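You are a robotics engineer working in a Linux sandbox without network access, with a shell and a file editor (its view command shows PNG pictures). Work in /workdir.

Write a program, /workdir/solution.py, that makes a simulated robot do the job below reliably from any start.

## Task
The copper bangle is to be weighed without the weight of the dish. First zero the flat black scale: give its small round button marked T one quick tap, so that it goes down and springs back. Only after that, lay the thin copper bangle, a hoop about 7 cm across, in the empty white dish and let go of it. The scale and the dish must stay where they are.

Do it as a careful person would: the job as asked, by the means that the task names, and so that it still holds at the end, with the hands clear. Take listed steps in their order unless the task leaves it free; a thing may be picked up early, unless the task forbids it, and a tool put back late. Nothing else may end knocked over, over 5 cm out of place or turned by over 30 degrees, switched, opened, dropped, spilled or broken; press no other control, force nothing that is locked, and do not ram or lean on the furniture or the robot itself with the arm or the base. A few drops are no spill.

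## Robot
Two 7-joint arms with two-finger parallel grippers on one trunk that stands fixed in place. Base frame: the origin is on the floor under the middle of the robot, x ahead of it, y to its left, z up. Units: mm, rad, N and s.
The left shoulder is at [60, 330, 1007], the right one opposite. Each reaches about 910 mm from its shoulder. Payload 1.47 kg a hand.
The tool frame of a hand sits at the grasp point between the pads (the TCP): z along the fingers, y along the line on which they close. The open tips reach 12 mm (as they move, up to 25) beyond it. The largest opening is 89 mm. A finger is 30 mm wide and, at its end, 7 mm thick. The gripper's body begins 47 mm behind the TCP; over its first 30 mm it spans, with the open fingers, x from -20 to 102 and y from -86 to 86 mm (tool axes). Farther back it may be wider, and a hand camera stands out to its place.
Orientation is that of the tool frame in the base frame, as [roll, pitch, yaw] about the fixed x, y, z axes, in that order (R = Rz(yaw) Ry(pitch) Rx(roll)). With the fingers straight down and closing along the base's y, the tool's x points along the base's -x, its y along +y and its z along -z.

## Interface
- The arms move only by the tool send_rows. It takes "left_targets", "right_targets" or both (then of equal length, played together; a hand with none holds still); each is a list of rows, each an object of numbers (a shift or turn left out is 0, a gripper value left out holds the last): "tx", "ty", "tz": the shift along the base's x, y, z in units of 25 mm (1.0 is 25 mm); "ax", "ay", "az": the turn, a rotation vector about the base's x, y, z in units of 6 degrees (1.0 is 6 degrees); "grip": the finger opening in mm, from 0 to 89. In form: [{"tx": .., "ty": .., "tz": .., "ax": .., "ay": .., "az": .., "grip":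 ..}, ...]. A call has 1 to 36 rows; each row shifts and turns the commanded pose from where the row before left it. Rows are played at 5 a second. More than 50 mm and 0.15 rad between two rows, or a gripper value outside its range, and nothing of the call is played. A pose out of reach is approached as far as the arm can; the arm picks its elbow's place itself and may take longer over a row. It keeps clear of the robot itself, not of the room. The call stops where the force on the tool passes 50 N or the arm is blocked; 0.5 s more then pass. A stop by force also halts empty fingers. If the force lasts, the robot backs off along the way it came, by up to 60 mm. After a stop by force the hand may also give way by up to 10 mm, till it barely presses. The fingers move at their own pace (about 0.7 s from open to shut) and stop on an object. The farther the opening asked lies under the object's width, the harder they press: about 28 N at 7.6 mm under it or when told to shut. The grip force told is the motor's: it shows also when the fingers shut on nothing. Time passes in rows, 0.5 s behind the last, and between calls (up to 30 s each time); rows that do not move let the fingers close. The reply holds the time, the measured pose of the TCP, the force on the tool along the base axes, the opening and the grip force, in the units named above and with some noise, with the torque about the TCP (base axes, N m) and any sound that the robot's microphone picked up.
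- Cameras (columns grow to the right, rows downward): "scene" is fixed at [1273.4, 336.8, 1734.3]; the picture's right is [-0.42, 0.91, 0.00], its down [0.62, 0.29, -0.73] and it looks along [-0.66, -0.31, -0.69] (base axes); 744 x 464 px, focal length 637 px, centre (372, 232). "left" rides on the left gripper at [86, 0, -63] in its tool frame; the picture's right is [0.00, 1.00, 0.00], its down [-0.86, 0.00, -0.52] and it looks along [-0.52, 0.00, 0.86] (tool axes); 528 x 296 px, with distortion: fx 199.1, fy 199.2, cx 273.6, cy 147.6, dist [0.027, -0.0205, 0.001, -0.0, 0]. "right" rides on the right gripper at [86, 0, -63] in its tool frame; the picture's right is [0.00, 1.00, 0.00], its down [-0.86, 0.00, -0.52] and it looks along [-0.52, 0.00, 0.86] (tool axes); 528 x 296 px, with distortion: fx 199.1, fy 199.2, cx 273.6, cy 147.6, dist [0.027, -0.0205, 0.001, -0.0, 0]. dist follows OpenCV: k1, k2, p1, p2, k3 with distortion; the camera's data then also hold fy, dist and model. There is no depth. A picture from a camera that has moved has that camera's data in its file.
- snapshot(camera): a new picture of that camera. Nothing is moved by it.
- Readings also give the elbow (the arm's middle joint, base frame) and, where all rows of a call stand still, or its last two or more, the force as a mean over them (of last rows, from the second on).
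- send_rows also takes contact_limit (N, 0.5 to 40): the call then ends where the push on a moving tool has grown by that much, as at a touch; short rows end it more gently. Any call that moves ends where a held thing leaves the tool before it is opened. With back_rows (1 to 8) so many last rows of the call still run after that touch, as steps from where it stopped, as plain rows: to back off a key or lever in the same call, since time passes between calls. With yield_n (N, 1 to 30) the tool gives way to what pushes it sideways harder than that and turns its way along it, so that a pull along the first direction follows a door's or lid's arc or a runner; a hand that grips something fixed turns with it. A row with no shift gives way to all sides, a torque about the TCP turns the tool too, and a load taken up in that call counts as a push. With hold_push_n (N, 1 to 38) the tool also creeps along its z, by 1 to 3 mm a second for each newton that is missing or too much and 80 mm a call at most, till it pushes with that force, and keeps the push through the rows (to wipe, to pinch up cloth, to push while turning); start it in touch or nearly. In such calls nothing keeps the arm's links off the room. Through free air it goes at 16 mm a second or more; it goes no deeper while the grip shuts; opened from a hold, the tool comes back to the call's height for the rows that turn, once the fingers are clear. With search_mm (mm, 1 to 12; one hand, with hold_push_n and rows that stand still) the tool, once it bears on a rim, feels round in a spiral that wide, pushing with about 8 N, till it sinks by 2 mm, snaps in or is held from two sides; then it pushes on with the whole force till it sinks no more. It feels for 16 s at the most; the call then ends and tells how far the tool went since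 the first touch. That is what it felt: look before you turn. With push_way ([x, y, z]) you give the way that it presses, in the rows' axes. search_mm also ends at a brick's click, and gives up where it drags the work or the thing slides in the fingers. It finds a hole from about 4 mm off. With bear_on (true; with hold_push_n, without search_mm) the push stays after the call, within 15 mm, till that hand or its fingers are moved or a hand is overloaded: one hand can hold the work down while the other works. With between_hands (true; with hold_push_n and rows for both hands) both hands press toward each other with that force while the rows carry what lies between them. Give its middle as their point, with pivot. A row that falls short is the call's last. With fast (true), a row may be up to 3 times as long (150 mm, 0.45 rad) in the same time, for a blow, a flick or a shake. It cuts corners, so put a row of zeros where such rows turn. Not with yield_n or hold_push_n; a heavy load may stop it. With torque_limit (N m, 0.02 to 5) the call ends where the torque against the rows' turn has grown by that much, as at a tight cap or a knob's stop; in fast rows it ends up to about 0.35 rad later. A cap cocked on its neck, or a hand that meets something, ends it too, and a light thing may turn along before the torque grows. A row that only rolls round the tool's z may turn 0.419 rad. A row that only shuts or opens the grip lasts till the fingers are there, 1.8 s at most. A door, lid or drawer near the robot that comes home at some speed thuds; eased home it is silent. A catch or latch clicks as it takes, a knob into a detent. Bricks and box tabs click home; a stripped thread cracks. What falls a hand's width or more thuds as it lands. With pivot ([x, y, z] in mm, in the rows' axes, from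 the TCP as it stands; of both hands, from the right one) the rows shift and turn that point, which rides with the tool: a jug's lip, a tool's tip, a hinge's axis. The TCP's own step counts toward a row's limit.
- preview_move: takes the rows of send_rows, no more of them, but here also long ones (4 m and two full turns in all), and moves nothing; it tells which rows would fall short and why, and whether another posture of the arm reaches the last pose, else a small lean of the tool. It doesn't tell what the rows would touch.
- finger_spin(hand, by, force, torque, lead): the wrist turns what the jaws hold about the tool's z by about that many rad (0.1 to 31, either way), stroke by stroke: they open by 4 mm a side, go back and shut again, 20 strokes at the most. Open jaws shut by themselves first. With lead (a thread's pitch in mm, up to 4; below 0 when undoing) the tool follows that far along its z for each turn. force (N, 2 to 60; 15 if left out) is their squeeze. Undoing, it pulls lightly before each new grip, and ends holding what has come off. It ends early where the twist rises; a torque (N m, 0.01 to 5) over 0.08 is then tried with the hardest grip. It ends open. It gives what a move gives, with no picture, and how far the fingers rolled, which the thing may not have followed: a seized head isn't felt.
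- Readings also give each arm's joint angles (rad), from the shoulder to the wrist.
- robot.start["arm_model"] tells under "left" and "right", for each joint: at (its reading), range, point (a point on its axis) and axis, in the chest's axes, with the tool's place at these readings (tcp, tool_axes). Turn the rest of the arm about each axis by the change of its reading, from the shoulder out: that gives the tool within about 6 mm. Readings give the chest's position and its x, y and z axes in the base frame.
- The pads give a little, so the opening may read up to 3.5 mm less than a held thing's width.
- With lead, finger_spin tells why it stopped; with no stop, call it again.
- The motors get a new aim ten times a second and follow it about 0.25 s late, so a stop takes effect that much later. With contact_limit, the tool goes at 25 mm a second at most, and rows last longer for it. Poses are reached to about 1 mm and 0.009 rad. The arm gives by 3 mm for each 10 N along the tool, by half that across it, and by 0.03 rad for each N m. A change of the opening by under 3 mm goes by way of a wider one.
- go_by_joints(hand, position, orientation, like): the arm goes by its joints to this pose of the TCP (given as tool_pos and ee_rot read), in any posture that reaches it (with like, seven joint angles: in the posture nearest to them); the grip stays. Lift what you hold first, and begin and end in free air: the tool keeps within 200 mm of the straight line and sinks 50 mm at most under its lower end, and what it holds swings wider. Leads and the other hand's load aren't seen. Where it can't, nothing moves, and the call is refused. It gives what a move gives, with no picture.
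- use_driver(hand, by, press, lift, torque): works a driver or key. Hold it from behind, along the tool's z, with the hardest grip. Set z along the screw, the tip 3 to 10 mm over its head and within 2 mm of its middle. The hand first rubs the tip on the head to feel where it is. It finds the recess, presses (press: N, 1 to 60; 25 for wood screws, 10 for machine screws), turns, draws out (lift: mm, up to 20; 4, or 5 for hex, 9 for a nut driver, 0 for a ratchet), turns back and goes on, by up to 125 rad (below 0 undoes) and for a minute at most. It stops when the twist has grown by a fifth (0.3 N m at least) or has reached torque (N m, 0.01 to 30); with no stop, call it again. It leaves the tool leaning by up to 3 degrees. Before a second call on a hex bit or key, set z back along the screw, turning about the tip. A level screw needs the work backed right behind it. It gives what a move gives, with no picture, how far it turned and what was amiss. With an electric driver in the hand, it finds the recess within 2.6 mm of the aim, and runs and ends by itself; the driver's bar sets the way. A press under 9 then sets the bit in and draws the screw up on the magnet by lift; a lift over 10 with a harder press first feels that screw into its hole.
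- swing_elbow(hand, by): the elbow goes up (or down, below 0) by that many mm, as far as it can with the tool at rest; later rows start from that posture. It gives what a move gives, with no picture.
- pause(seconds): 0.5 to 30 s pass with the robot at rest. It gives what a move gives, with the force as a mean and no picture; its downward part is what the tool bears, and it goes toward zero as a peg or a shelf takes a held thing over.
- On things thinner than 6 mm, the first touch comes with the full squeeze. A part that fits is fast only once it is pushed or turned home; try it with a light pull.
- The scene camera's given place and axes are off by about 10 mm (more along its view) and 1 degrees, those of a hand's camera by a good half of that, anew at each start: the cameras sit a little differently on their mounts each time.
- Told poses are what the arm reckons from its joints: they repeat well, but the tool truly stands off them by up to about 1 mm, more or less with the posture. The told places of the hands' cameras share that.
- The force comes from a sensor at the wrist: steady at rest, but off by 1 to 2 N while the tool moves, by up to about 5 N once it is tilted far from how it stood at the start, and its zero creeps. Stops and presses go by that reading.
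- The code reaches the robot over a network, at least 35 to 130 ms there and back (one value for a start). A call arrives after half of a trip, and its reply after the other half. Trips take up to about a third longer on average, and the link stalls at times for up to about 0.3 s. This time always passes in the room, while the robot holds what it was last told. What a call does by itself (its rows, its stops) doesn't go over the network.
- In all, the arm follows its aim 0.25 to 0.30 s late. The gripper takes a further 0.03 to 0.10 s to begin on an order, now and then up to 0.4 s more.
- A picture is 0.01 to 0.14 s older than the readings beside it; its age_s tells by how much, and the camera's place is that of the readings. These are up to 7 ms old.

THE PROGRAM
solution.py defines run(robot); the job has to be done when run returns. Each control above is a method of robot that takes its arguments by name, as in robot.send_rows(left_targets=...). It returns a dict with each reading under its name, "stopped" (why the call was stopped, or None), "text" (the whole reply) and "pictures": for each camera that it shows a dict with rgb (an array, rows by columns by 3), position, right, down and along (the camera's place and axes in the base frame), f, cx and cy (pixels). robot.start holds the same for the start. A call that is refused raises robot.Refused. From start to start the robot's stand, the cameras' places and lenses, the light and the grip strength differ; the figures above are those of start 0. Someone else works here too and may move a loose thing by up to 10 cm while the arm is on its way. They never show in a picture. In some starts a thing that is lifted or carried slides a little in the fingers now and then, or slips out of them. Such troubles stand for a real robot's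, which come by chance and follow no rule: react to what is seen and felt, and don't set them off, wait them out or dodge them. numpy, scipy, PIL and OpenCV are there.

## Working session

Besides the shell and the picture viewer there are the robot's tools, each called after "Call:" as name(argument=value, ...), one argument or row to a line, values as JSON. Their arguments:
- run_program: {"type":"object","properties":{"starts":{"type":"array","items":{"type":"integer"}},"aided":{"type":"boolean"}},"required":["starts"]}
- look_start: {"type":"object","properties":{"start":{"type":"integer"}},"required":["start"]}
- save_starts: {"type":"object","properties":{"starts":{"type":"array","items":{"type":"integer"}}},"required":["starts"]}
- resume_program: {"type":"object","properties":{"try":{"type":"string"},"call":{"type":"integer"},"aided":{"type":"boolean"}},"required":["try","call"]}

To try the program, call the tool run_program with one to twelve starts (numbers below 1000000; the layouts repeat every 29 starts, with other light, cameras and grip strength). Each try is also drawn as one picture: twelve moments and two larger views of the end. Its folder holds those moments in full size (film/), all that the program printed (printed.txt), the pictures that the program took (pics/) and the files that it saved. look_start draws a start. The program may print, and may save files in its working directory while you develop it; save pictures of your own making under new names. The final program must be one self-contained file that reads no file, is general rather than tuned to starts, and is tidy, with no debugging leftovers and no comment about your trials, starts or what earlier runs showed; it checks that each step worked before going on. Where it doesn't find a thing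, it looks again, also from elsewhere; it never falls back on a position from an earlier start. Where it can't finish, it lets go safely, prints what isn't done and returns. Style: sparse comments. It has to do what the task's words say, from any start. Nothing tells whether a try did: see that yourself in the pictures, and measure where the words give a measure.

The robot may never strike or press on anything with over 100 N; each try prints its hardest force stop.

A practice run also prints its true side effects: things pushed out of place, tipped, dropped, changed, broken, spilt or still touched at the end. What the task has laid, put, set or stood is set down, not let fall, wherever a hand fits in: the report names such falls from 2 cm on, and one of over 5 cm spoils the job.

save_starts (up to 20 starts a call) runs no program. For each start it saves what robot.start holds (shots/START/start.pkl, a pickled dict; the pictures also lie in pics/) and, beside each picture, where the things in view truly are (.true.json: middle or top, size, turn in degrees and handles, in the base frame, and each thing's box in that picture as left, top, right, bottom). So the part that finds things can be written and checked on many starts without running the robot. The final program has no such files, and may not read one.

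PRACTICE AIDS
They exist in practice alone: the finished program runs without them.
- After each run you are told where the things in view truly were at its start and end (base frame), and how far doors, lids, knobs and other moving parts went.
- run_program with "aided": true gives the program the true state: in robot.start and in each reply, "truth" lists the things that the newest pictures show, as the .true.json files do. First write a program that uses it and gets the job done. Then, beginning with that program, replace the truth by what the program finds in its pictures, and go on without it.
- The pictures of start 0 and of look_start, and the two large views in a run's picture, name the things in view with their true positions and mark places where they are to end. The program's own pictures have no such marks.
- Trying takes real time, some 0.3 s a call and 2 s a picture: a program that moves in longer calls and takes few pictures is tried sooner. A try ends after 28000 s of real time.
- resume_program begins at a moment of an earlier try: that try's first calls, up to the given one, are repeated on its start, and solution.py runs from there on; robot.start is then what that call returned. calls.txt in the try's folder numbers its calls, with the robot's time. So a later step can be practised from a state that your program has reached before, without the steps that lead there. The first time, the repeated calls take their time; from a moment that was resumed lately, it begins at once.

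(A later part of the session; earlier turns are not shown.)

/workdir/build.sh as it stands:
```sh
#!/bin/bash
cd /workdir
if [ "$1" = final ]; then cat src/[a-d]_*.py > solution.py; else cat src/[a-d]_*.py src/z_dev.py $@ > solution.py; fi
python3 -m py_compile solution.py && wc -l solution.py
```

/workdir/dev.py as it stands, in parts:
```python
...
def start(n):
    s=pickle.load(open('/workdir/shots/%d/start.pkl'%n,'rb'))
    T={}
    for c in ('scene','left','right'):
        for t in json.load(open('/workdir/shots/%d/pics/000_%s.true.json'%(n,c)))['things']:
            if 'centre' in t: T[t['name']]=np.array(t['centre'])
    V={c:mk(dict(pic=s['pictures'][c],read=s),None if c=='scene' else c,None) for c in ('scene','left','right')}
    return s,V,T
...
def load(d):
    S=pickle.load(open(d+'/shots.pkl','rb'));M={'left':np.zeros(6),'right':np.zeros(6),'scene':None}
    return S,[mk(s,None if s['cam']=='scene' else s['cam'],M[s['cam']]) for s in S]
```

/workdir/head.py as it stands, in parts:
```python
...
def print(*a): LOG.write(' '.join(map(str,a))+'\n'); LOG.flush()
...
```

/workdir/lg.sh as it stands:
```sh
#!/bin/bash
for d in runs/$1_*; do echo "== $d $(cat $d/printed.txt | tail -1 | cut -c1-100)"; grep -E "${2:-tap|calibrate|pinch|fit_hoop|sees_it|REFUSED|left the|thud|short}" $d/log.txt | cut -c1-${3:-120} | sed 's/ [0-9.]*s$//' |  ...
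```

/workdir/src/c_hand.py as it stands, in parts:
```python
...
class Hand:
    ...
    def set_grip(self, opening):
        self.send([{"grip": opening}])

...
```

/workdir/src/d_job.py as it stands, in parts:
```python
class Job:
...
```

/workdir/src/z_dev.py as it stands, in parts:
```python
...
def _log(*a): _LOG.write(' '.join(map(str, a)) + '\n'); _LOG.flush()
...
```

Call:
run_program(
  starts=[2900,5808,8712,29000,58008,87012,120001,130002,140003,150004,160005,170006],
)

```text
start 2900: the program ran to its end; ended at 90 s after 56 calls; force stops 0; side effects: none; picture: runs/011_start2900/film.png
truly, at the start (base frame, mm): bench scale tare button middle [534.0, -275.0, 769.0], slid to -0.0 (shut 0.0, open 2.0); copper bangle middle [547.0, 200.0, 756.0], turned -90.0 degrees; trinket dish top [648.0, -220.0, 775.0], turned -90.0 degrees; bench scale middle [620.0, -220.0, 759.0], turned -90.0 degrees; trinket dish middle [648.0, -220.0, 779.0], turned -90.0 degrees; green stone pendant middle [531.0, 135.0, 759.0], turned -90.0 degrees; turquoise shell pendant middle [530.0, 82.0, 757.0], turned -90.0 degrees; dolphin charm middle [536.0, 103.0, 756.0], turned -90.0 degrees; seahorse charm middle [559.0, 108.0, 758.0], turned -90.0 degrees; shell charm middle [552.0, 98.0, 756.0], turned -90.0 degrees; linen liner middle [552.0, 100.0, 753.0], turned -90.0 degrees; lapis pendant middle [572.0, 132.0, 758.0], turned -90.0 degrees; linen liner middle [552.0, 202.0, 754.0], turned -90.0 degrees; copper sun charm middle [566.0, 85.0, 758.0], turned -90.0 degrees; malachite sun pendant middle [535.0, 28.0, 758.0], turned -90.0 degrees; fish bead middle [576.0, 62.0, 757.0], turned -90.0 degrees
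truly, at the end (base frame, mm): bench scale tare button middle [534.0, -275.0, 769.0], slid to -0.0 (shut 0.0, open 2.0); copper bangle middle [649.0, -220.0, 777.0], turned 16.0 degrees; trinket dish top [647.0, -220.0, 775.0], turned -90.0 degrees; bench scale middle [620.0, -220.0, 759.0], turned -90.0 degrees; trinket dish middle [647.0, -220.0, 779.0], turned -90.0 degrees; fluted hoop earring middle [536.0, 410.0, 751.0], turned -90.0 degrees; beaded ring earring middle [533.0, 355.0, 752.0], turned -90.0 degrees; fluted hoop earring middle [538.0, 441.0, 751.0], turned -90.0 degrees; beaded ring earring middle [534.0, 328.0, 752.0], turned -90.0 degrees; rose quartz earring middle [593.0, 405.0, 754.0], turned -90.0 degrees; rose quartz earring middle [586.0, 458.0, 754.0], turned -90.0 degrees; wire heart earring middle [583.0, 353.0, 752.0], turned -90.0 degrees; wire heart earring middle [584.0, 318.0, 753.0], turned -90.0 degrees; copper sun necklace middle [641.0, 284.0, 753.0], turned -90.0 degrees; large hoop earring middle [642.0, 387.0, 751.0], turned -90.0 degrees; large hoop earring middle [641.0, 363.0, 751.0], turned -90.0 degrees
truly, parts that move: bench scale tare button slides from 0 (shut) to 2 (open) mm: -0 at the start, -0 to -0 on the way, -0 at the end
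The scale is zeroed and the bangle lies in the dish.

start 5808: the program ran to its end; ended at 90 s after 56 calls; force stops 0; side effects: none; picture: runs/011_start5808/film.png
truly, at the start (base frame, mm): bench scale tare button middle [534.0, -275.0, 769.0], slid to -0.0 (shut 0.0, open 2.0); copper bangle middle [547.0, 200.0, 756.0], turned -90.0 degrees; trinket dish top [648.0, -220.0, 775.0], turned -90.0 degrees; bench scale middle [620.0, -220.0, 759.0], turned -90.0 degrees; trinket dish middle [648.0, -220.0, 779.0], turned -90.0 degrees; green stone pendant middle [531.0, 135.0, 759.0], turned -90.0 degrees; drop charm middle [527.0, 113.0, 756.0], turned -90.0 degrees; lapis pendant middle [572.0, 132.0, 758.0], turned -90.0 degrees; dolphin charm middle [536.0, 103.0, 756.0], turned -90.0 degrees; linen liner middle [552.0, 202.0, 754.0], turned -90.0 degrees; seahorse charm middle [559.0, 108.0, 758.0], turned -90.0 degrees; shell charm middle [552.0, 98.0, 756.0], turned -90.0 degrees; turquoise shell pendant middle [530.0, 82.0, 757.0], turned -90.0 degrees; linen liner middle [552.0, 100.0, 753.0], turned -90.0 degrees; copper sun charm middle [566.0, 85.0, 758.0], turned -90.0 degrees; ray charm middle [594.0, 105.0, 755.0], turned -90.0 degrees
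truly, at the end (base frame, mm): bench scale tare button middle [534.0, -275.0, 769.0], slid to -0.0 (shut 0.0, open 2.0); copper bangle middle [651.0, -221.0, 777.0], turned 13.0 degrees; trinket dish top [648.0, -220.0, 775.0], turned -90.0 degrees; bench scale middle [620.0, -220.0, 759.0], turned -90.0 degrees; trinket dish middle [648.0, -220.0, 779.0], turned -90.0 degrees; copper sun necklace middle [641.0, 284.0, 753.0], turned -90.0 degrees; linen liner middle [553.0, 203.0, 754.0], turned -90.0 degrees; wide plain copper ring middle [627.0, 201.0, 765.0], turned -90.0 degrees; green stone pendant middle [531.0, 135.0, 759.0], turned -90.0 degrees; jasper copper ring middle [640.0, 225.0, 757.0], turned -90.0 degrees; drop charm middle [527.0, 113.0, 756.0], turned -90.0 degrees; lapis pendant middle [572.0, 132.0, 758.0], turned -90.0 degrees; amethyst copper ring middle [647.0, 198.0, 757.0], turned -90.0 degrees; moonstone silver ring middle [666.0, 211.0, 757.0], turned -90.0 degrees; dolphin charm middle [536.0, 103.0, 756.0], turned -90.0 degrees; linen liner middle [661.0, 202.0, 754.0], turned -90.0 degrees
truly, parts that move: bench scale tare button slides from 0 (shut) to 2 (open) mm: -0 at the start, -0 to -0 on the way, -0 at the end
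The scale is zeroed and the bangle lies in the dish.

start 8712: the program ran to its end; ended at 92 s after 56 calls; force stops 0; side effects: none; picture: runs/011_start8712/film.png
truly, at the start (base frame, mm): bench scale tare button middle [534.0, -275.0, 769.0], slid to -0.0 (shut 0.0, open 2.0); copper bangle middle [547.0, 200.0, 756.0], turned -90.0 degrees; trinket dish top [648.0, -220.0, 775.0], turned -90.0 degrees; bench scale middle [620.0, -220.0, 759.0], turned -90.0 degrees; trinket dish middle [648.0, -220.0, 779.0], turned -90.0 degrees; turquoise shell pendant middle [530.0, 82.0, 757.0], turned -90.0 degrees; malachite sun pendant middle [535.0, 28.0, 758.0], turned -90.0 degrees; dolphin charm middle [536.0, 103.0, 756.0], turned -90.0 degrees; green stone pendant middle [531.0, 135.0, 759.0], turned -90.0 degrees; shell charm middle [552.0, 98.0, 756.0], turned -90.0 degrees; linen liner middle [552.0, 100.0, 753.0], turned -90.0 degrees; seahorse charm middle [559.0, 108.0, 758.0], turned -90.0 degrees; copper sun charm middle [566.0, 85.0, 758.0], turned -90.0 degrees; fish bead middle [576.0, 62.0, 757.0], turned -90.0 degrees; lapis sun pendant middle [535.0, -27.0, 758.0], turned -90.0 degrees; linen liner middle [552.0, -2.0, 754.0], turned -90.0 degrees
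truly, at the end (base frame, mm): bench scale tare button middle [534.0, -275.0, 769.0], slid to -0.0 (shut 0.0, open 2.0); copper bangle middle [650.0, -221.0, 777.0], turned 15.0 degrees; trinket dish top [648.0, -220.0, 775.0], turned -90.0 degrees; bench scale middle [620.0, -220.0, 759.0], turned -90.0 degrees; trinket dish middle [648.0, -220.0, 779.0], turned -90.0 degrees; fluted hoop earring middle [536.0, 410.0, 751.0], turned -90.0 degrees; beaded ring earring middle [533.0, 355.0, 752.0], turned -90.0 degrees; fluted hoop earring middle [538.0, 441.0, 751.0], turned -90.0 degrees; beaded ring earring middle [534.0, 328.0, 752.0], turned -90.0 degrees; rose quartz earring middle [593.0, 405.0, 754.0], turned -90.0 degrees; rose quartz earring middle [586.0, 458.0, 754.0], turned -90.0 degrees; wire heart earring middle [583.0, 353.0, 752.0], turned -90.0 degrees; wire heart earring middle [584.0, 318.0, 753.0], turned -90.0 degrees; copper sun necklace middle [641.0, 284.0, 753.0], turned -90.0 degrees; large hoop earring middle [642.0, 387.0, 751.0], turned -90.0 degrees; large hoop earring middle [641.0, 363.0, 751.0], turned -90.0 degrees
truly, parts that move: bench scale tare button slides from 0 (shut) to 2 (open) mm: -0 at the start, -0 to -0 on the way, -0 at the end
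The scale is zeroed and the bangle lies in the dish.

start 29000: the program ran to its end; ended at 92 s after 56 calls; force stops 0; side effects: none; picture: runs/011_start29000/film.png
truly, at the start (base frame, mm): bench scale tare button middle [534.0, -275.0, 769.0], slid to -0.0 (shut 0.0, open 2.0); copper bangle middle [547.0, 200.0, 756.0], turned -90.0 degrees; trinket dish top [648.0, -220.0, 775.0], turned -90.0 degrees; bench scale middle [620.0, -220.0, 759.0], turned -90.0 degrees; trinket dish middle [648.0, -220.0, 779.0], turned -90.0 degrees; green stone pendant middle [531.0, 135.0, 759.0], turned -90.0 degrees; drop charm middle [527.0, 113.0, 756.0], turned -90.0 degrees; turquoise shell pendant middle [530.0, 82.0, 757.0], turned -90.0 degrees; dolphin charm middle [536.0, 103.0, 756.0], turned -90.0 degrees; seahorse charm middle [559.0, 108.0, 758.0], turned -90.0 degrees; shell charm middle [552.0, 98.0, 756.0], turned -90.0 degrees; linen liner middle [552.0, 100.0, 753.0], turned -90.0 degrees; jewellery brush middle [790.0, -290.0, 767.0], turned -90.0 degrees; lapis pendant middle [572.0, 132.0, 758.0], turned -90.0 degrees; linen liner middle [552.0, 203.0, 754.0], turned -90.0 degrees; copper sun charm middle [566.0, 86.0, 758.0], turned -90.0 degrees
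truly, at the end (base frame, mm): bench scale tare button middle [534.0, -275.0, 769.0], slid to -0.0 (shut 0.0, open 2.0); copper bangle middle [650.0, -220.0, 777.0], turned 11.0 degrees; trinket dish top [648.0, -220.0, 775.0], turned -90.0 degrees; bench scale middle [620.0, -220.0, 759.0], turned -90.0 degrees; trinket dish middle [648.0, -220.0, 779.0], turned -90.0 degrees; fluted hoop earring middle [536.0, 410.0, 751.0], turned -90.0 degrees; beaded ring earring middle [533.0, 355.0, 752.0], turned -90.0 degrees; fluted hoop earring middle [538.0, 442.0, 751.0], turned -90.0 degrees; beaded ring earring middle [534.0, 328.0, 752.0], turned -90.0 degrees; rose quartz earring middle [593.0, 405.0, 754.0], turned -90.0 degrees; rose quartz earring middle [586.0, 459.0, 754.0], turned -90.0 degrees; wire heart earring middle [583.0, 353.0, 752.0], turned -90.0 degrees; wire heart earring middle [584.0, 318.0, 753.0], turned -90.0 degrees; copper sun necklace middle [641.0, 284.0, 753.0], turned -90.0 degrees; linen liner middle [553.0, 203.0, 754.0], turned -90.0 degrees; oval hoop earring middle [638.0, 328.0, 752.0], turned -90.0 degrees
truly, parts that move: bench scale tare button slides from 0 (shut) to 2 (open) mm: -0 at the start, -0 to -0 on the way, -0 at the end
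The scale is zeroed and the bangle lies in the dish.

start 58008: the program ran to its end; ended at 94 s after 56 calls; force stops 0; side effects: none; picture: runs/011_start58008/film.png
truly, at the start (base frame, mm): bench scale tare button middle [534.0, -275.0, 769.0], slid to -0.0 (shut 0.0, open 2.0); copper bangle middle [547.0, 200.0, 756.0], turned -90.0 degrees; trinket dish top [648.0, -220.0, 775.0], turned -90.0 degrees; bench scale middle [620.0, -220.0, 759.0], turned -90.0 degrees; trinket dish middle [648.0, -220.0, 779.0], turned -90.0 degrees; green stone pendant middle [531.0, 135.0, 759.0], turned -90.0 degrees; drop charm middle [527.0, 113.0, 756.0], turned -90.0 degrees; turquoise shell pendant middle [530.0, 82.0, 757.0], turned -90.0 degrees; dolphin charm middle [536.0, 103.0, 756.0], turned -90.0 degrees; seahorse charm middle [559.0, 108.0, 758.0], turned -90.0 degrees; shell charm middle [552.0, 98.0, 756.0], turned -90.0 degrees; linen liner middle [552.0, 100.0, 753.0], turned -90.0 degrees; lapis pendant middle [572.0, 132.0, 758.0], turned -90.0 degrees; copper sun charm middle [566.0, 86.0, 758.0], turned -90.0 degrees; linen liner middle [552.0, 203.0, 754.0], turned -90.0 degrees; malachite sun pendant middle [535.0, 28.0, 758.0], turned -90.0 degrees
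truly, at the end (base frame, mm): bench scale tare button middle [534.0, -275.0, 769.0], slid to -0.0 (shut 0.0, open 2.0); copper bangle middle [650.0, -221.0, 777.0], turned 16.0 degrees; trinket dish top [648.0, -220.0, 775.0], turned -90.0 degrees; bench scale middle [620.0, -220.0, 759.0], turned -90.0 degrees; trinket dish middle [648.0, -220.0, 779.0], turned -90.0 degrees; fluted hoop earring middle [536.0, 410.0, 751.0], turned -90.0 degrees; beaded ring earring middle [533.0, 355.0, 752.0], turned -90.0 degrees; fluted hoop earring middle [538.0, 442.0, 751.0], turned -90.0 degrees; beaded ring earring middle [534.0, 328.0, 752.0], turned -90.0 degrees; rose quartz earring middle [593.0, 405.0, 754.0], turned -90.0 degrees; wire heart earring middle [583.0, 353.0, 752.0], turned -90.0 degrees; wire heart earring middle [584.0, 318.0, 753.0], turned -90.0 degrees; copper sun necklace middle [641.0, 284.0, 753.0], turned -90.0 degrees; large hoop earring middle [642.0, 387.0, 751.0], turned -90.0 degrees; large hoop earring middle [640.0, 363.0, 751.0], turned -90.0 degrees; linen liner middle [551.0, 202.0, 754.0], turned -90.0 degrees
truly, parts that move: bench scale tare button slides from 0 (shut) to 2 (open) mm: -0 at the start, -0 to -0 on the way, -0 at the end
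The scale is zeroed and the bangle lies in the dish.

start 87012: the program ran to its end; ended at 93 s after 56 calls; force stops 0; side effects: none; picture: runs/011_start87012/film.png
truly, at the start (base frame, mm): bench scale tare button middle [534.0, -275.0, 769.0], slid to -0.0 (shut 0.0, open 2.0); copper bangle middle [547.0, 200.0, 756.0], turned -90.0 degrees; trinket dish top [648.0, -220.0, 775.0], turned -90.0 degrees; bench scale middle [620.0, -220.0, 759.0], turned -90.0 degrees; trinket dish middle [648.0, -220.0, 779.0], turned -90.0 degrees; green stone pendant middle [531.0, 135.0, 759.0], turned -90.0 degrees; linen liner middle [552.0, 202.0, 754.0], turned -90.0 degrees; lapis pendant middle [572.0, 132.0, 758.0], turned -90.0 degrees; drop charm middle [527.0, 113.0, 756.0], turned -90.0 degrees; seahorse charm middle [559.0, 108.0, 758.0], turned -90.0 degrees; dolphin charm middle [536.0, 103.0, 756.0], turned -90.0 degrees; wide plain copper ring middle [627.0, 201.0, 765.0], turned -90.0 degrees; shell charm middle [552.0, 98.0, 756.0], turned -90.0 degrees; linen liner middle [552.0, 100.0, 753.0], turned -90.0 degrees; turquoise shell pendant middle [530.0, 82.0, 757.0], turned -90.0 degrees; ray charm middle [594.0, 105.0, 755.0], turned -90.0 degrees
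truly, at the end (base frame, mm): bench scale tare button middle [534.0, -275.0, 769.0], slid to -0.0 (shut 0.0, open 2.0); copper bangle middle [649.0, -220.0, 777.0], turned 7.0 degrees; trinket dish top [647.0, -220.0, 775.0], turned -90.0 degrees; bench scale middle [620.0, -220.0, 759.0], turned -90.0 degrees; trinket dish middle [647.0, -220.0, 779.0], turned -90.0 degrees; beaded ring earring middle [533.0, 355.0, 752.0], turned -90.0 degrees; beaded ring earring middle [534.0, 328.0, 752.0], turned -90.0 degrees; copper sun necklace middle [641.0, 284.0, 753.0], turned -90.0 degrees; linen liner middle [552.0, 203.0, 754.0], turned -90.0 degrees; wide plain copper ring middle [627.0, 201.0, 765.0], turned -90.0 degrees; green stone pendant middle [531.0, 135.0, 759.0], turned -90.0 degrees; drop charm middle [527.0, 113.0, 756.0], turned -90.0 degrees; lapis pendant middle [572.0, 132.0, 758.0], turned -90.0 degrees; dolphin charm middle [536.0, 103.0, 756.0], turned -90.0 degrees; linen liner middle [660.0, 202.0, 754.0], turned -90.0 degrees; seahorse charm middle [559.0, 108.0, 758.0], turned -90.0 degrees
truly, parts that move: bench scale tare button slides from 0 (shut) to 2 (open) mm: -0 at the start, -0 to -0 on the way, -0 at the end
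The scale is zeroed and the bangle lies in the dish.

start 120001: the program ran to its end; ended at 90 s after 56 calls; force stops 0; side effects: none; picture: runs/011_start120001/film.png
truly, at the start (base frame, mm): bench scale tare button middle [584.0, -225.0, 769.0], slid to -0.0 (shut 0.0, open 2.0); copper bangle middle [597.0, 250.0, 756.0], turned -90.0 degrees; trinket dish top [698.0, -170.0, 775.0], turned -90.0 degrees; bench scale middle [670.0, -170.0, 759.0], turned -90.0 degrees; trinket dish middle [698.0, -170.0, 779.0], turned -90.0 degrees; turquoise shell pendant middle [580.0, 132.0, 757.0], turned -90.0 degrees; green stone pendant middle [581.0, 185.0, 759.0], turned -90.0 degrees; dolphin charm middle [586.0, 153.0, 756.0], turned -90.0 degrees; malachite sun pendant middle [585.0, 78.0, 758.0], turned -90.0 degrees; shell charm middle [602.0, 148.0, 756.0], turned -90.0 degrees; linen liner middle [602.0, 150.0, 753.0], turned -90.0 degrees; seahorse charm middle [609.0, 158.0, 758.0], turned -90.0 degrees; copper sun charm middle [616.0, 135.0, 758.0], turned -90.0 degrees; lapis pendant middle [622.0, 182.0, 758.0], turned -90.0 degrees; fish bead middle [626.0, 112.0, 757.0], turned -90.0 degrees; linen liner middle [602.0, 252.0, 754.0], turned -90.0 degrees
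truly, at the end (base frame, mm): bench scale tare button middle [584.0, -225.0, 769.0], slid to -0.0 (shut 0.0, open 2.0); copper bangle middle [699.0, -170.0, 777.0], turned 23.0 degrees; trinket dish top [697.0, -169.0, 775.0], turned -90.0 degrees; bench scale middle [670.0, -170.0, 759.0], turned -90.0 degrees; trinket dish middle [697.0, -169.0, 779.0], turned -90.0 degrees; beaded ring earring middle [583.0, 405.0, 752.0], turned -90.0 degrees; beaded ring earring middle [584.0, 378.0, 752.0], turned -90.0 degrees; wire heart earring middle [634.0, 368.0, 753.0], turned -90.0 degrees; linen liner middle [601.0, 252.0, 754.0], turned -90.0 degrees; copper sun necklace middle [691.0, 334.0, 753.0], turned -90.0 degrees; green stone pendant middle [581.0, 185.0, 759.0], turned -90.0 degrees; wide plain copper ring middle [677.0, 251.0, 765.0], turned -90.0 degrees; lapis pendant middle [622.0, 182.0, 758.0], turned -90.0 degrees; dolphin charm middle [586.0, 153.0, 756.0], turned -90.0 degrees; jasper copper ring middle [690.0, 275.0, 757.0], turned -90.0 degrees; seahorse charm middle [609.0, 158.0, 758.0], turned -90.0 degrees
truly, parts that move: bench scale tare button slides from 0 (shut) to 2 (open) mm: -0 at the start, -0 to -0 on the way, -0 at the end
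The scale is zeroed and the bangle lies in the dish.

start 130002: the program ran to its end; ended at 88 s after 56 calls; force stops 0; side effects: none; picture: runs/011_start130002/film.png
truly, at the start (base frame, mm): bench scale tare button middle [584.0, -225.0, 769.0], slid to -0.0 (shut 0.0, open 2.0); copper bangle middle [597.0, 250.0, 756.0], turned -90.0 degrees; trinket dish top [698.0, -170.0, 775.0], turned -90.0 degrees; bench scale middle [670.0, -170.0, 759.0], turned -90.0 degrees; trinket dish middle [698.0, -170.0, 779.0], turned -90.0 degrees; turquoise shell pendant middle [580.0, 132.0, 757.0], turned -90.0 degrees; drop charm middle [577.0, 163.0, 756.0], turned -90.0 degrees; green stone pendant middle [581.0, 185.0, 759.0], turned -90.0 degrees; dolphin charm middle [586.0, 153.0, 756.0], turned -90.0 degrees; malachite sun pendant middle [585.0, 78.0, 758.0], turned -90.0 degrees; shell charm middle [602.0, 148.0, 756.0], turned -90.0 degrees; linen liner middle [602.0, 150.0, 753.0], turned -90.0 degrees; seahorse charm middle [609.0, 158.0, 758.0], turned -90.0 degrees; copper sun charm middle [616.0, 135.0, 758.0], turned -90.0 degrees; lapis sun pendant middle [585.0, 23.0, 758.0], turned -90.0 degrees; linen liner middle [602.0, 48.0, 754.0], turned -90.0 degrees
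truly, at the end (base frame, mm): bench scale tare button middle [584.0, -225.0, 769.0], slid to -0.0 (shut 0.0, open 2.0); copper bangle middle [700.0, -171.0, 777.0], turned 25.0 degrees; trinket dish top [697.0, -170.0, 775.0], turned -90.0 degrees; bench scale middle [670.0, -170.0, 759.0], turned -90.0 degrees; trinket dish middle [697.0, -170.0, 779.0], turned -90.0 degrees; beaded ring earring middle [583.0, 405.0, 752.0], turned -90.0 degrees; beaded ring earring middle [584.0, 378.0, 752.0], turned -90.0 degrees; fluted hoop earring middle [586.0, 460.0, 751.0], turned -90.0 degrees; fluted hoop earring middle [588.0, 491.0, 751.0], turned -90.0 degrees; wire heart earring middle [634.0, 368.0, 753.0], turned -90.0 degrees; wire heart earring middle [633.0, 403.0, 752.0], turned -90.0 degrees; rose quartz earring middle [643.0, 455.0, 754.0], turned -90.0 degrees; linen liner middle [603.0, 253.0, 754.0], turned -90.0 degrees; copper sun necklace middle [691.0, 334.0, 753.0], turned -90.0 degrees; green stone pendant middle [581.0, 185.0, 759.0], turned -90.0 degrees; drop charm middle [577.0, 163.0, 756.0], turned -90.0 degrees
truly, parts that move: bench scale tare button slides from 0 (shut) to 2 (open) mm: -0 at the start, -0 to -0 on the way, -0 at the end
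The scale is zeroed and the bangle lies in the dish.

start 140003: the program ran to its end; ended at 92 s after 56 calls; force stops 0; side effects: none; picture: runs/011_start140003/film.png
truly, at the start (base frame, mm): bench scale tare button middle [584.0, -225.0, 769.0], slid to -0.0 (shut 0.0, open 2.0); copper bangle middle [597.0, 250.0, 756.0], turned -90.0 degrees; trinket dish top [698.0, -170.0, 775.0], turned -90.0 degrees; bench scale middle [670.0, -170.0, 759.0], turned -90.0 degrees; trinket dish middle [698.0, -170.0, 779.0], turned -90.0 degrees; turquoise shell pendant middle [580.0, 132.0, 757.0], turned -90.0 degrees; green stone pendant middle [581.0, 185.0, 759.0], turned -90.0 degrees; dolphin charm middle [586.0, 153.0, 756.0], turned -90.0 degrees; malachite sun pendant middle [585.0, 78.0, 758.0], turned -90.0 degrees; shell charm middle [602.0, 148.0, 756.0], turned -90.0 degrees; linen liner middle [602.0, 150.0, 753.0], turned -90.0 degrees; seahorse charm middle [609.0, 158.0, 758.0], turned -90.0 degrees; copper sun charm middle [616.0, 135.0, 758.0], turned -90.0 degrees; lapis sun pendant middle [585.0, 23.0, 758.0], turned -90.0 degrees; fish bead middle [626.0, 112.0, 757.0], turned -90.0 degrees; linen liner middle [602.0, 48.0, 754.0], turned -90.0 degrees
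truly, at the end (base frame, mm): bench scale tare button middle [584.0, -225.0, 769.0], slid to -0.0 (shut 0.0, open 2.0); copper bangle middle [698.0, -169.0, 777.0], turned 14.0 degrees; trinket dish top [696.0, -168.0, 775.0], turned -90.0 degrees; bench scale middle [670.0, -170.0, 759.0], turned -90.0 degrees; trinket dish middle [696.0, -168.0, 779.0], turned -90.0 degrees; beaded ring earring middle [583.0, 405.0, 752.0], turned -90.0 degrees; beaded ring earring middle [584.0, 378.0, 752.0], turned -90.0 degrees; fluted hoop earring middle [586.0, 460.0, 751.0], turned -90.0 degrees; fluted hoop earring middle [588.0, 491.0, 751.0], turned -90.0 degrees; wire heart earring middle [633.0, 403.0, 752.0], turned -90.0 degrees; wire heart earring middle [634.0, 368.0, 753.0], turned -90.0 degrees; rose quartz earring middle [643.0, 455.0, 754.0], turned -90.0 degrees; linen liner middle [601.0, 252.0, 754.0], turned -90.0 degrees; rose quartz earring middle [636.0, 508.0, 754.0], turned -90.0 degrees; copper sun necklace middle [691.0, 334.0, 753.0], turned -90.0 degrees; green stone pendant middle [581.0, 185.0, 759.0], turned -90.0 degrees
truly, parts that move: bench scale tare button slides from 0 (shut) to 2 (open) mm: -0 at the start, -0 to -0 on the way, -0 at the end
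The scale is zeroed and the bangle lies in the dish.

start 150004: the program ran to its end; ended at 93 s after 56 calls; force stops 0; side effects: none; picture: runs/011_start150004/film.png
truly, at the start (base frame, mm): bench scale tare button middle [584.0, -175.0, 769.0], slid to -0.0 (shut 0.0, open 2.0); copper bangle middle [597.0, 300.0, 756.0], turned -90.0 degrees; trinket dish top [698.0, -120.0, 775.0], turned -90.0 degrees; bench scale middle [670.0, -120.0, 759.0], turned -90.0 degrees; trinket dish middle [698.0, -120.0, 779.0], turned -90.0 degrees; green stone pendant middle [581.0, 235.0, 759.0], turned -90.0 degrees; turquoise shell pendant middle [580.0, 182.0, 757.0], turned -90.0 degrees; dolphin charm middle [586.0, 203.0, 756.0], turned -90.0 degrees; shell charm middle [602.0, 198.0, 756.0], turned -90.0 degrees; seahorse charm middle [609.0, 208.0, 758.0], turned -90.0 degrees; linen liner middle [602.0, 200.0, 753.0], turned -90.0 degrees; linen liner middle [602.0, 302.0, 754.0], turned -90.0 degrees; lapis pendant middle [622.0, 232.0, 758.0], turned -90.0 degrees; copper sun charm middle [616.0, 185.0, 758.0], turned -90.0 degrees; malachite sun pendant middle [585.0, 128.0, 758.0], turned -90.0 degrees; fish bead middle [626.0, 162.0, 757.0], turned -90.0 degrees
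truly, at the end (base frame, mm): bench scale tare button middle [584.0, -175.0, 769.0], slid to -0.0 (shut 0.0, open 2.0); copper bangle middle [700.0, -121.0, 777.0], turned 25.0 degrees; trinket dish top [698.0, -120.0, 775.0], turned -90.0 degrees; bench scale middle [670.0, -120.0, 759.0], turned -90.0 degrees; trinket dish middle [698.0, -120.0, 779.0], turned -90.0 degrees; linen liner middle [601.0, 302.0, 754.0], turned -90.0 degrees; green stone pendant middle [581.0, 235.0, 759.0], turned -90.0 degrees; copper sun necklace middle [691.0, 384.0, 753.0], turned -90.0 degrees; dolphin charm middle [586.0, 203.0, 756.0], turned -90.0 degrees; lapis pendant middle [622.0, 232.0, 758.0], turned -90.0 degrees; turquoise shell pendant middle [580.0, 182.0, 757.0], turned -90.0 degrees; seahorse charm middle [609.0, 208.0, 758.0], turned -90.0 degrees; linen liner middle [602.0, 200.0, 753.0], turned -90.0 degrees; shell charm middle [602.0, 198.0, 756.0], turned -90.0 degrees; copper sun charm middle [616.0, 185.0, 758.0], turned -90.0 degrees; ray charm middle [644.0, 205.0, 755.0], turned -90.0 degrees
truly, parts that move: bench scale tare button slides from 0 (shut) to 2 (open) mm: -0 at the start, -0 to -0 on the way, -0 at the end
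The scale is zeroed and the bangle lies in the dish.

start 160005: the program ran to its end; ended at 88 s after 56 calls; force stops 0; side effects: none; picture: runs/011_start160005/film.png
truly, at the start (base frame, mm): bench scale tare button middle [534.0, -275.0, 769.0], slid to -0.0 (shut 0.0, open 2.0); copper bangle middle [547.0, 200.0, 756.0], turned -90.0 degrees; trinket dish top [648.0, -220.0, 775.0], turned -90.0 degrees; bench scale middle [620.0, -220.0, 759.0], turned -90.0 degrees; trinket dish middle [648.0, -220.0, 779.0], turned -90.0 degrees; turquoise shell pendant middle [530.0, 82.0, 757.0], turned -90.0 degrees; drop charm middle [527.0, 113.0, 756.0], turned -90.0 degrees; green stone pendant middle [531.0, 135.0, 759.0], turned -90.0 degrees; dolphin charm middle [536.0, 103.0, 756.0], turned -90.0 degrees; shell charm middle [552.0, 98.0, 756.0], turned -90.0 degrees; seahorse charm middle [559.0, 108.0, 758.0], turned -90.0 degrees; linen liner middle [552.0, 100.0, 753.0], turned -90.0 degrees; malachite sun pendant middle [535.0, 28.0, 758.0], turned -90.0 degrees; copper sun charm middle [566.0, 85.0, 758.0], turned -90.0 degrees; lapis pendant middle [572.0, 132.0, 758.0], turned -90.0 degrees; fish bead middle [576.0, 62.0, 757.0], turned -90.0 degrees
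truly, at the end (base frame, mm): bench scale tare button middle [534.0, -275.0, 769.0], slid to -0.0 (shut 0.0, open 2.0); copper bangle middle [650.0, -221.0, 777.0], turned 13.0 degrees; trinket dish top [648.0, -220.0, 775.0], turned -90.0 degrees; bench scale middle [620.0, -220.0, 759.0], turned -90.0 degrees; trinket dish middle [648.0, -220.0, 779.0], turned -90.0 degrees; fluted hoop earring middle [536.0, 410.0, 751.0], turned -90.0 degrees; beaded ring earring middle [533.0, 355.0, 752.0], turned -90.0 degrees; beaded ring earring middle [534.0, 328.0, 752.0], turned -90.0 degrees; wire heart earring middle [584.0, 318.0, 753.0], turned -90.0 degrees; copper sun necklace middle [641.0, 284.0, 753.0], turned -90.0 degrees; linen liner middle [551.0, 202.0, 754.0], turned -90.0 degrees; wide plain copper ring middle [627.0, 201.0, 765.0], turned -90.0 degrees; green stone pendant middle [531.0, 135.0, 759.0], turned -90.0 degrees; drop charm middle [527.0, 113.0, 756.0], turned -90.0 degrees; lapis pendant middle [572.0, 132.0, 758.0], turned -90.0 degrees; dolphin charm middle [536.0, 103.0, 756.0], turned -90.0 degrees
truly, parts that move: bench scale tare button slides from 0 (shut) to 2 (open) mm: -0 at the start, -0 to -0 on the way, -0 at the end
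The scale is zeroed and the bangle lies in the dish.

start 170006: the program ran to its end; ended at 96 s after 56 calls; force stops 0; side effects: none; picture: runs/011_start170006/film.png
truly, at the start (base frame, mm): bench scale tare button middle [534.0, -275.0, 769.0], slid to -0.0 (shut 0.0, open 2.0); copper bangle middle [547.0, 200.0, 756.0], turned -90.0 degrees; trinket dish top [648.0, -220.0, 775.0], turned -90.0 degrees; bench scale middle [620.0, -220.0, 759.0], turned -90.0 degrees; trinket dish middle [648.0, -220.0, 779.0], turned -90.0 degrees; turquoise shell pendant middle [530.0, 82.0, 757.0], turned -90.0 degrees; green stone pendant middle [531.0, 135.0, 759.0], turned -90.0 degrees; dolphin charm middle [536.0, 103.0, 756.0], turned -90.0 degrees; shell charm middle [552.0, 98.0, 756.0], turned -90.0 degrees; seahorse charm middle [559.0, 108.0, 758.0], turned -90.0 degrees; linen liner middle [552.0, 100.0, 753.0], turned -90.0 degrees; malachite sun pendant middle [535.0, 28.0, 758.0], turned -90.0 degrees; copper sun charm middle [566.0, 85.0, 758.0], turned -90.0 degrees; lapis pendant middle [572.0, 132.0, 758.0], turned -90.0 degrees; fish bead middle [576.0, 62.0, 757.0], turned -90.0 degrees; enamel charm middle [591.0, 78.0, 756.0], turned -90.0 degrees
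truly, at the end (base frame, mm): bench scale tare button middle [534.0, -275.0, 769.0], slid to -0.0 (shut 0.0, open 2.0); copper bangle middle [649.0, -220.0, 777.0], turned 9.0 degrees; trinket dish top [647.0, -219.0, 775.0], turned -90.0 degrees; bench scale middle [620.0, -220.0, 759.0], turned -90.0 degrees; trinket dish middle [647.0, -219.0, 779.0], turned -90.0 degrees; fluted hoop earring middle [536.0, 410.0, 751.0], turned -90.0 degrees; beaded ring earring middle [533.0, 355.0, 752.0], turned -90.0 degrees; fluted hoop earring middle [538.0, 441.0, 751.0], turned -90.0 degrees; beaded ring earring middle [534.0, 328.0, 752.0], turned -90.0 degrees; rose quartz earring middle [593.0, 405.0, 754.0], turned -90.0 degrees; wire heart earring middle [583.0, 353.0, 752.0], turned -90.0 degrees; rose quartz earring middle [586.0, 458.0, 754.0], turned -90.0 degrees; wire heart earring middle [584.0, 318.0, 753.0], turned -90.0 degrees; dark moss agate bracelet middle [525.0, 593.0, 771.0], turned -90.0 degrees; peach moonstone bracelet middle [543.0, 604.0, 770.0], turned -90.0 degrees; copper sun necklace middle [641.0, 284.0, 753.0], turned -90.0 degrees
truly, parts that move: bench scale tare button slides from 0 (shut) to 2 (open) mm: -0 at the start, -0 to -0 on the way, -0 at the end
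The scale is zeroed and the bangle lies in the dish.
```

```bash
cd /workdir && bash lg.sh 011 'tap|pinch|sees_it|REFUSED|left the|thud|short|text_len|stopped in' 90 | cut -c1-420; grep -h fit_hold runs/011_*/log.txt | awk '{print $2,$3,$4}' | tr '\n' ' '
```

```text
== runs/011_start120001 The scale is zeroed and the bangle lies in the dish.
  tap 768.00 [ 586.1 -224.7  765.7]|  text_length 28.50 |37 se l 62.6 [628.3, 266.8, 780.1] [-0.1, 0.1, 0.8] 19.9 ["stopped in row 13 (left hand): |  pinch True [626.5 266.6 756.1]|  sees_it_laid True |
== runs/011_start130002 The scale is zeroed and the bangle lies in the dish.
  tap 768.10 [ 586.2 -224.8  769.2]|  text_length 28.50 |37 se l 62.2 [628.3, 265.7, 779.5] [0.1, 0.6, 0.6] 20.0 ["stopped in row 12 (left hand): t|  pinch True [626.5 265.8 756.1]|  sees_it_laid True |
== runs/011_start140003 The scale is zeroed and the bangle lies in the dish.
  tap 767.90 [ 584.2 -224.8  768.4]|  text_length 28.50 |37 se l 64.7 [626.7, 269.9, 779.4] [-0.8, 0.4, 1.0] 19.9 ["stopped in row 13 (left hand): |  pinch True [625.5 270.  756.1]|  sees_it_laid True |
== runs/011_start150004 The scale is zeroed and the bangle lies in the dish.
  tap 768.30 [ 586.6 -176.1  767.4]|  text_length 28.50 |37 se l 67.5 [625.5, 317.3, 778.5] [-0.2, 0.1, 0.7] 20.2 ["stopped in row 14 (left hand): |  pinch True [625.6 316.7 755.3]|  sees_it_laid True |
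== runs/011_start160005 The scale is zeroed and the bangle lies in the dish.
  tap 768.40 [ 534.2 -273.9  767.7]|  text_length 28.50 |37 se l 62.8 [574.5, 218.1, 779.3] [-0.5, 0.1, 0.8] 20.0 ["stopped in row 13 (left hand): |  pinch True [574.6 219.3 755.6]|  sees_it_laid True |
== runs/011_start170006 The scale is zeroed and the bangle lies in the dish.
  tap 768.00 [ 534.1 -275.8  767.7]|  text_length 28.50 |37 se l 69.8 [573.3, 219.1, 779.3] [0.0, 0.2, 1.1] 20.0 ["stopped in row 12 (left hand): t|  pinch True [574.1 219.7 754.9]|  sees_it_laid True |
== runs/011_start2900 The scale is zeroed and the bangle lies in the dish.
  tap 768.20 [ 534.3 -275.6  768.6]|  text_length 29.00 |37 se l 63.3 [575.3, 215.7, 779.3] [0.2, 0.0, 0.8] 19.9 ["stopped in row 12 (left hand): t|  pinch True [575.5 216.9 755.5]|  sees_it_laid True |
== runs/011_start29000 The scale is zeroed and the bangle lies in the dish.
  tap 767.90 [ 534.6 -273.7  768.6]|  text_length 28.50 |37 se l 64.8 [575.0, 219.6, 779.3] [0.0, 0.2, 0.6] 19.9 ["stopped in row 13 (left hand): t|  pinch True [575.  218.8 757.1]|  sees_it_laid True |
== runs/011_start58008 The scale is zeroed and the bangle lies in the dish.
  tap 768.20 [ 535.1 -274.1  767.8]|  text_length 28.50 |37 se l 66.7 [575.3, 215.3, 779.9] [-0.1, 0.1, 0.8] 19.9 ["stopped in row 12 (left hand): |  pinch True [576.  215.6 756.4]|  sees_it_laid True |
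== runs/011_start5808 The scale is zeroed and the bangle lies in the dish.
  tap 767.70 [ 534.9 -274.7  768.8]|  text_length 29.00 |37 se l 63.4 [574.5, 217.5, 778.9] [-0.2, 0.1, 0.7] 19.8 ["stopped in row 11 (left hand): |  pinch True [574.7 217.6 755. ]|  sees_it_laid True |
== runs/011_start87012 The scale is zeroed and the bangle lies in the dish.
  tap 768.30 [ 534.7 -277.1  768.4]|  text_length 29.00 |37 se l 65.8 [573.3, 220.1, 779.1] [0.1, -0.1, 1.2] 19.9 ["stopped in row 11 (left hand): |  pinch True [573.7 219.6 756.1]|  sees_it_laid True |
== runs/011_start8712 The scale is zeroed and the bangle lies in the dish.
  tap 768.20 [ 534.7 -276.8  768.1]|  text_length 29.00 |37 se l 63.8 [574.6, 216.4, 778.7] [0.0, 0.0, 0.5] 20.0 ["stopped in row 10 (left hand): t|  pinch True [574.6 216.7 753.4]|  sees_it_laid True |
[ 1. -2.4] [ 1.6 -2.6] [ 1.6 -2.8] [ 0.2 -1.2] [ 0.6 -2.4] [ 0.3 -2.9] [ 0.2 -3.2] [ 1. -2.9] [-0.4 -1.5] 0.1s [ 1.2 -2.7] [ 2.1 -2.7] [ 5.6 -3.8] [ 4.5 -2.4] [ 3.6 -1.5] [ 3.9 -3.2] [ 1.2 -2.9] [ 2.1 -3.3] [ 1.7 -2.8] [ 0.2 -1.9] [ 0.6 -2.8] [ 1.1 -2.3] [ 2.1 -3.9] [ 2.2 -3.2] [ 0.4 -1.2] [ 0.8 -3.1] [ 2.1 -3.8] [ 2.1 -2.2] [ 2.7 -4. [ 0.8 -1.7] [ 1.3 -3.6] [ 0.7 -2.7] [ 2.3 -4.8] [ 2. -4.2] [ 0.1 -2.1] [ 0.4 -3.9] [ 1.7 -3.1] [ 3. -4.2] [ 3.1 -3.8] [ 1. -1.6] [ 2.3 -3.8] [ 0.9 -1.8] [ 1.2 -2.1] [ 1.4 -2. [ 1.2 -1.6] [ 0.8 -1.8] [ 2. -1.8] [ 2.4 -1.8] [ 2.5 -2. [ 4.3 -0.9] [ 6.9 -2.1] [ 2.2 -2.5] [ 3.2 -2.5] [ 2.8 -3.1] [ 3.2 -1.2] [ 3.8 -3.1] [ 1.1 -2.5] [ 1.5 -3.1] [ 1.8 -2.7] [ 0.3 -1.6] [ 0.9 -2.9] 
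```

```bash
cd /workdir && cat > mkfault.py <<'EOF'
"""python mkfault.py 23:drop1 24:drop2 ... -> src/y_fault.py (dev only)"""
import sys, pickle
table = {}
for a in sys.argv[1:]:
    n, f = a.split(':')
    s = pickle.load(open(f'shots/{n}/start.pkl', 'rb'))
    table[tuple(s['left_tool_pos']) + tuple(s['right_tool_pos'])] = f
open('src/y_fault.py', 'w').write('''

# ---- fault injection (dev only) ----
_TABLE = %r
_F = dict(name='', moves=0, done=False)
_carry0, _move0, _run1 = Job.carry, Hand.move, run
def _carry(self, hand):
    _F['moves'] = 0; _F['on'] = True
    try: return _carry0(self, hand)
    finally: _F['on'] = False
def _move(self, pose, **k):
    f = _F['name']
    if _F.get('on') and f.startswith('drop') and not _F['done']:
        at = float(f[4:])
        if _F['moves'] <= at < _F['moves'] + 1:
            _F['done'] = True
            _move0(self, self.aim + (pose - self.aim) * max(at - _F['moves'], 0.01), **k)
            _log('FAULT drop at', self.aim)
            self.set_grip(30.0); self.set_grip(0.0)
        _F['moves'] += 1
    return _move0(self, pose, **k)
Job.carry, Hand.move = _carry, _move
def run(robot):
    key = np.r_[robot.start['left_tool_pos'], robot.start['right_tool_pos']]
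    _F['name'] = min(_TABLE.items(), key=lambda kv: np.abs(np.array(kv[0]) - key).sum())[1]
    print('FAULT', _F['name'])
    f = _F['name']
    if f == 'nodish': Job.see_dish = lambda s, v: False
    if f == 'blind':
        _ov = Job.overviews
        Job.overviews = lambda s: (v for v in _ov(s) if v.grey.shape[1] < 600)
    _run1(robot)
''' % table)
EOF
python3 mkfault.py 23:drop0.5 24:drop1.0 25:drop1.5 26:drop2.0 27:drop2.5 28:drop3.0 29:drop3.4 30:drop3.8 31:drop4.3 32:drop4.7 33:nodish 34:blind && ./build.sh src/y_fault.py
```

```text
936 solution.py
```

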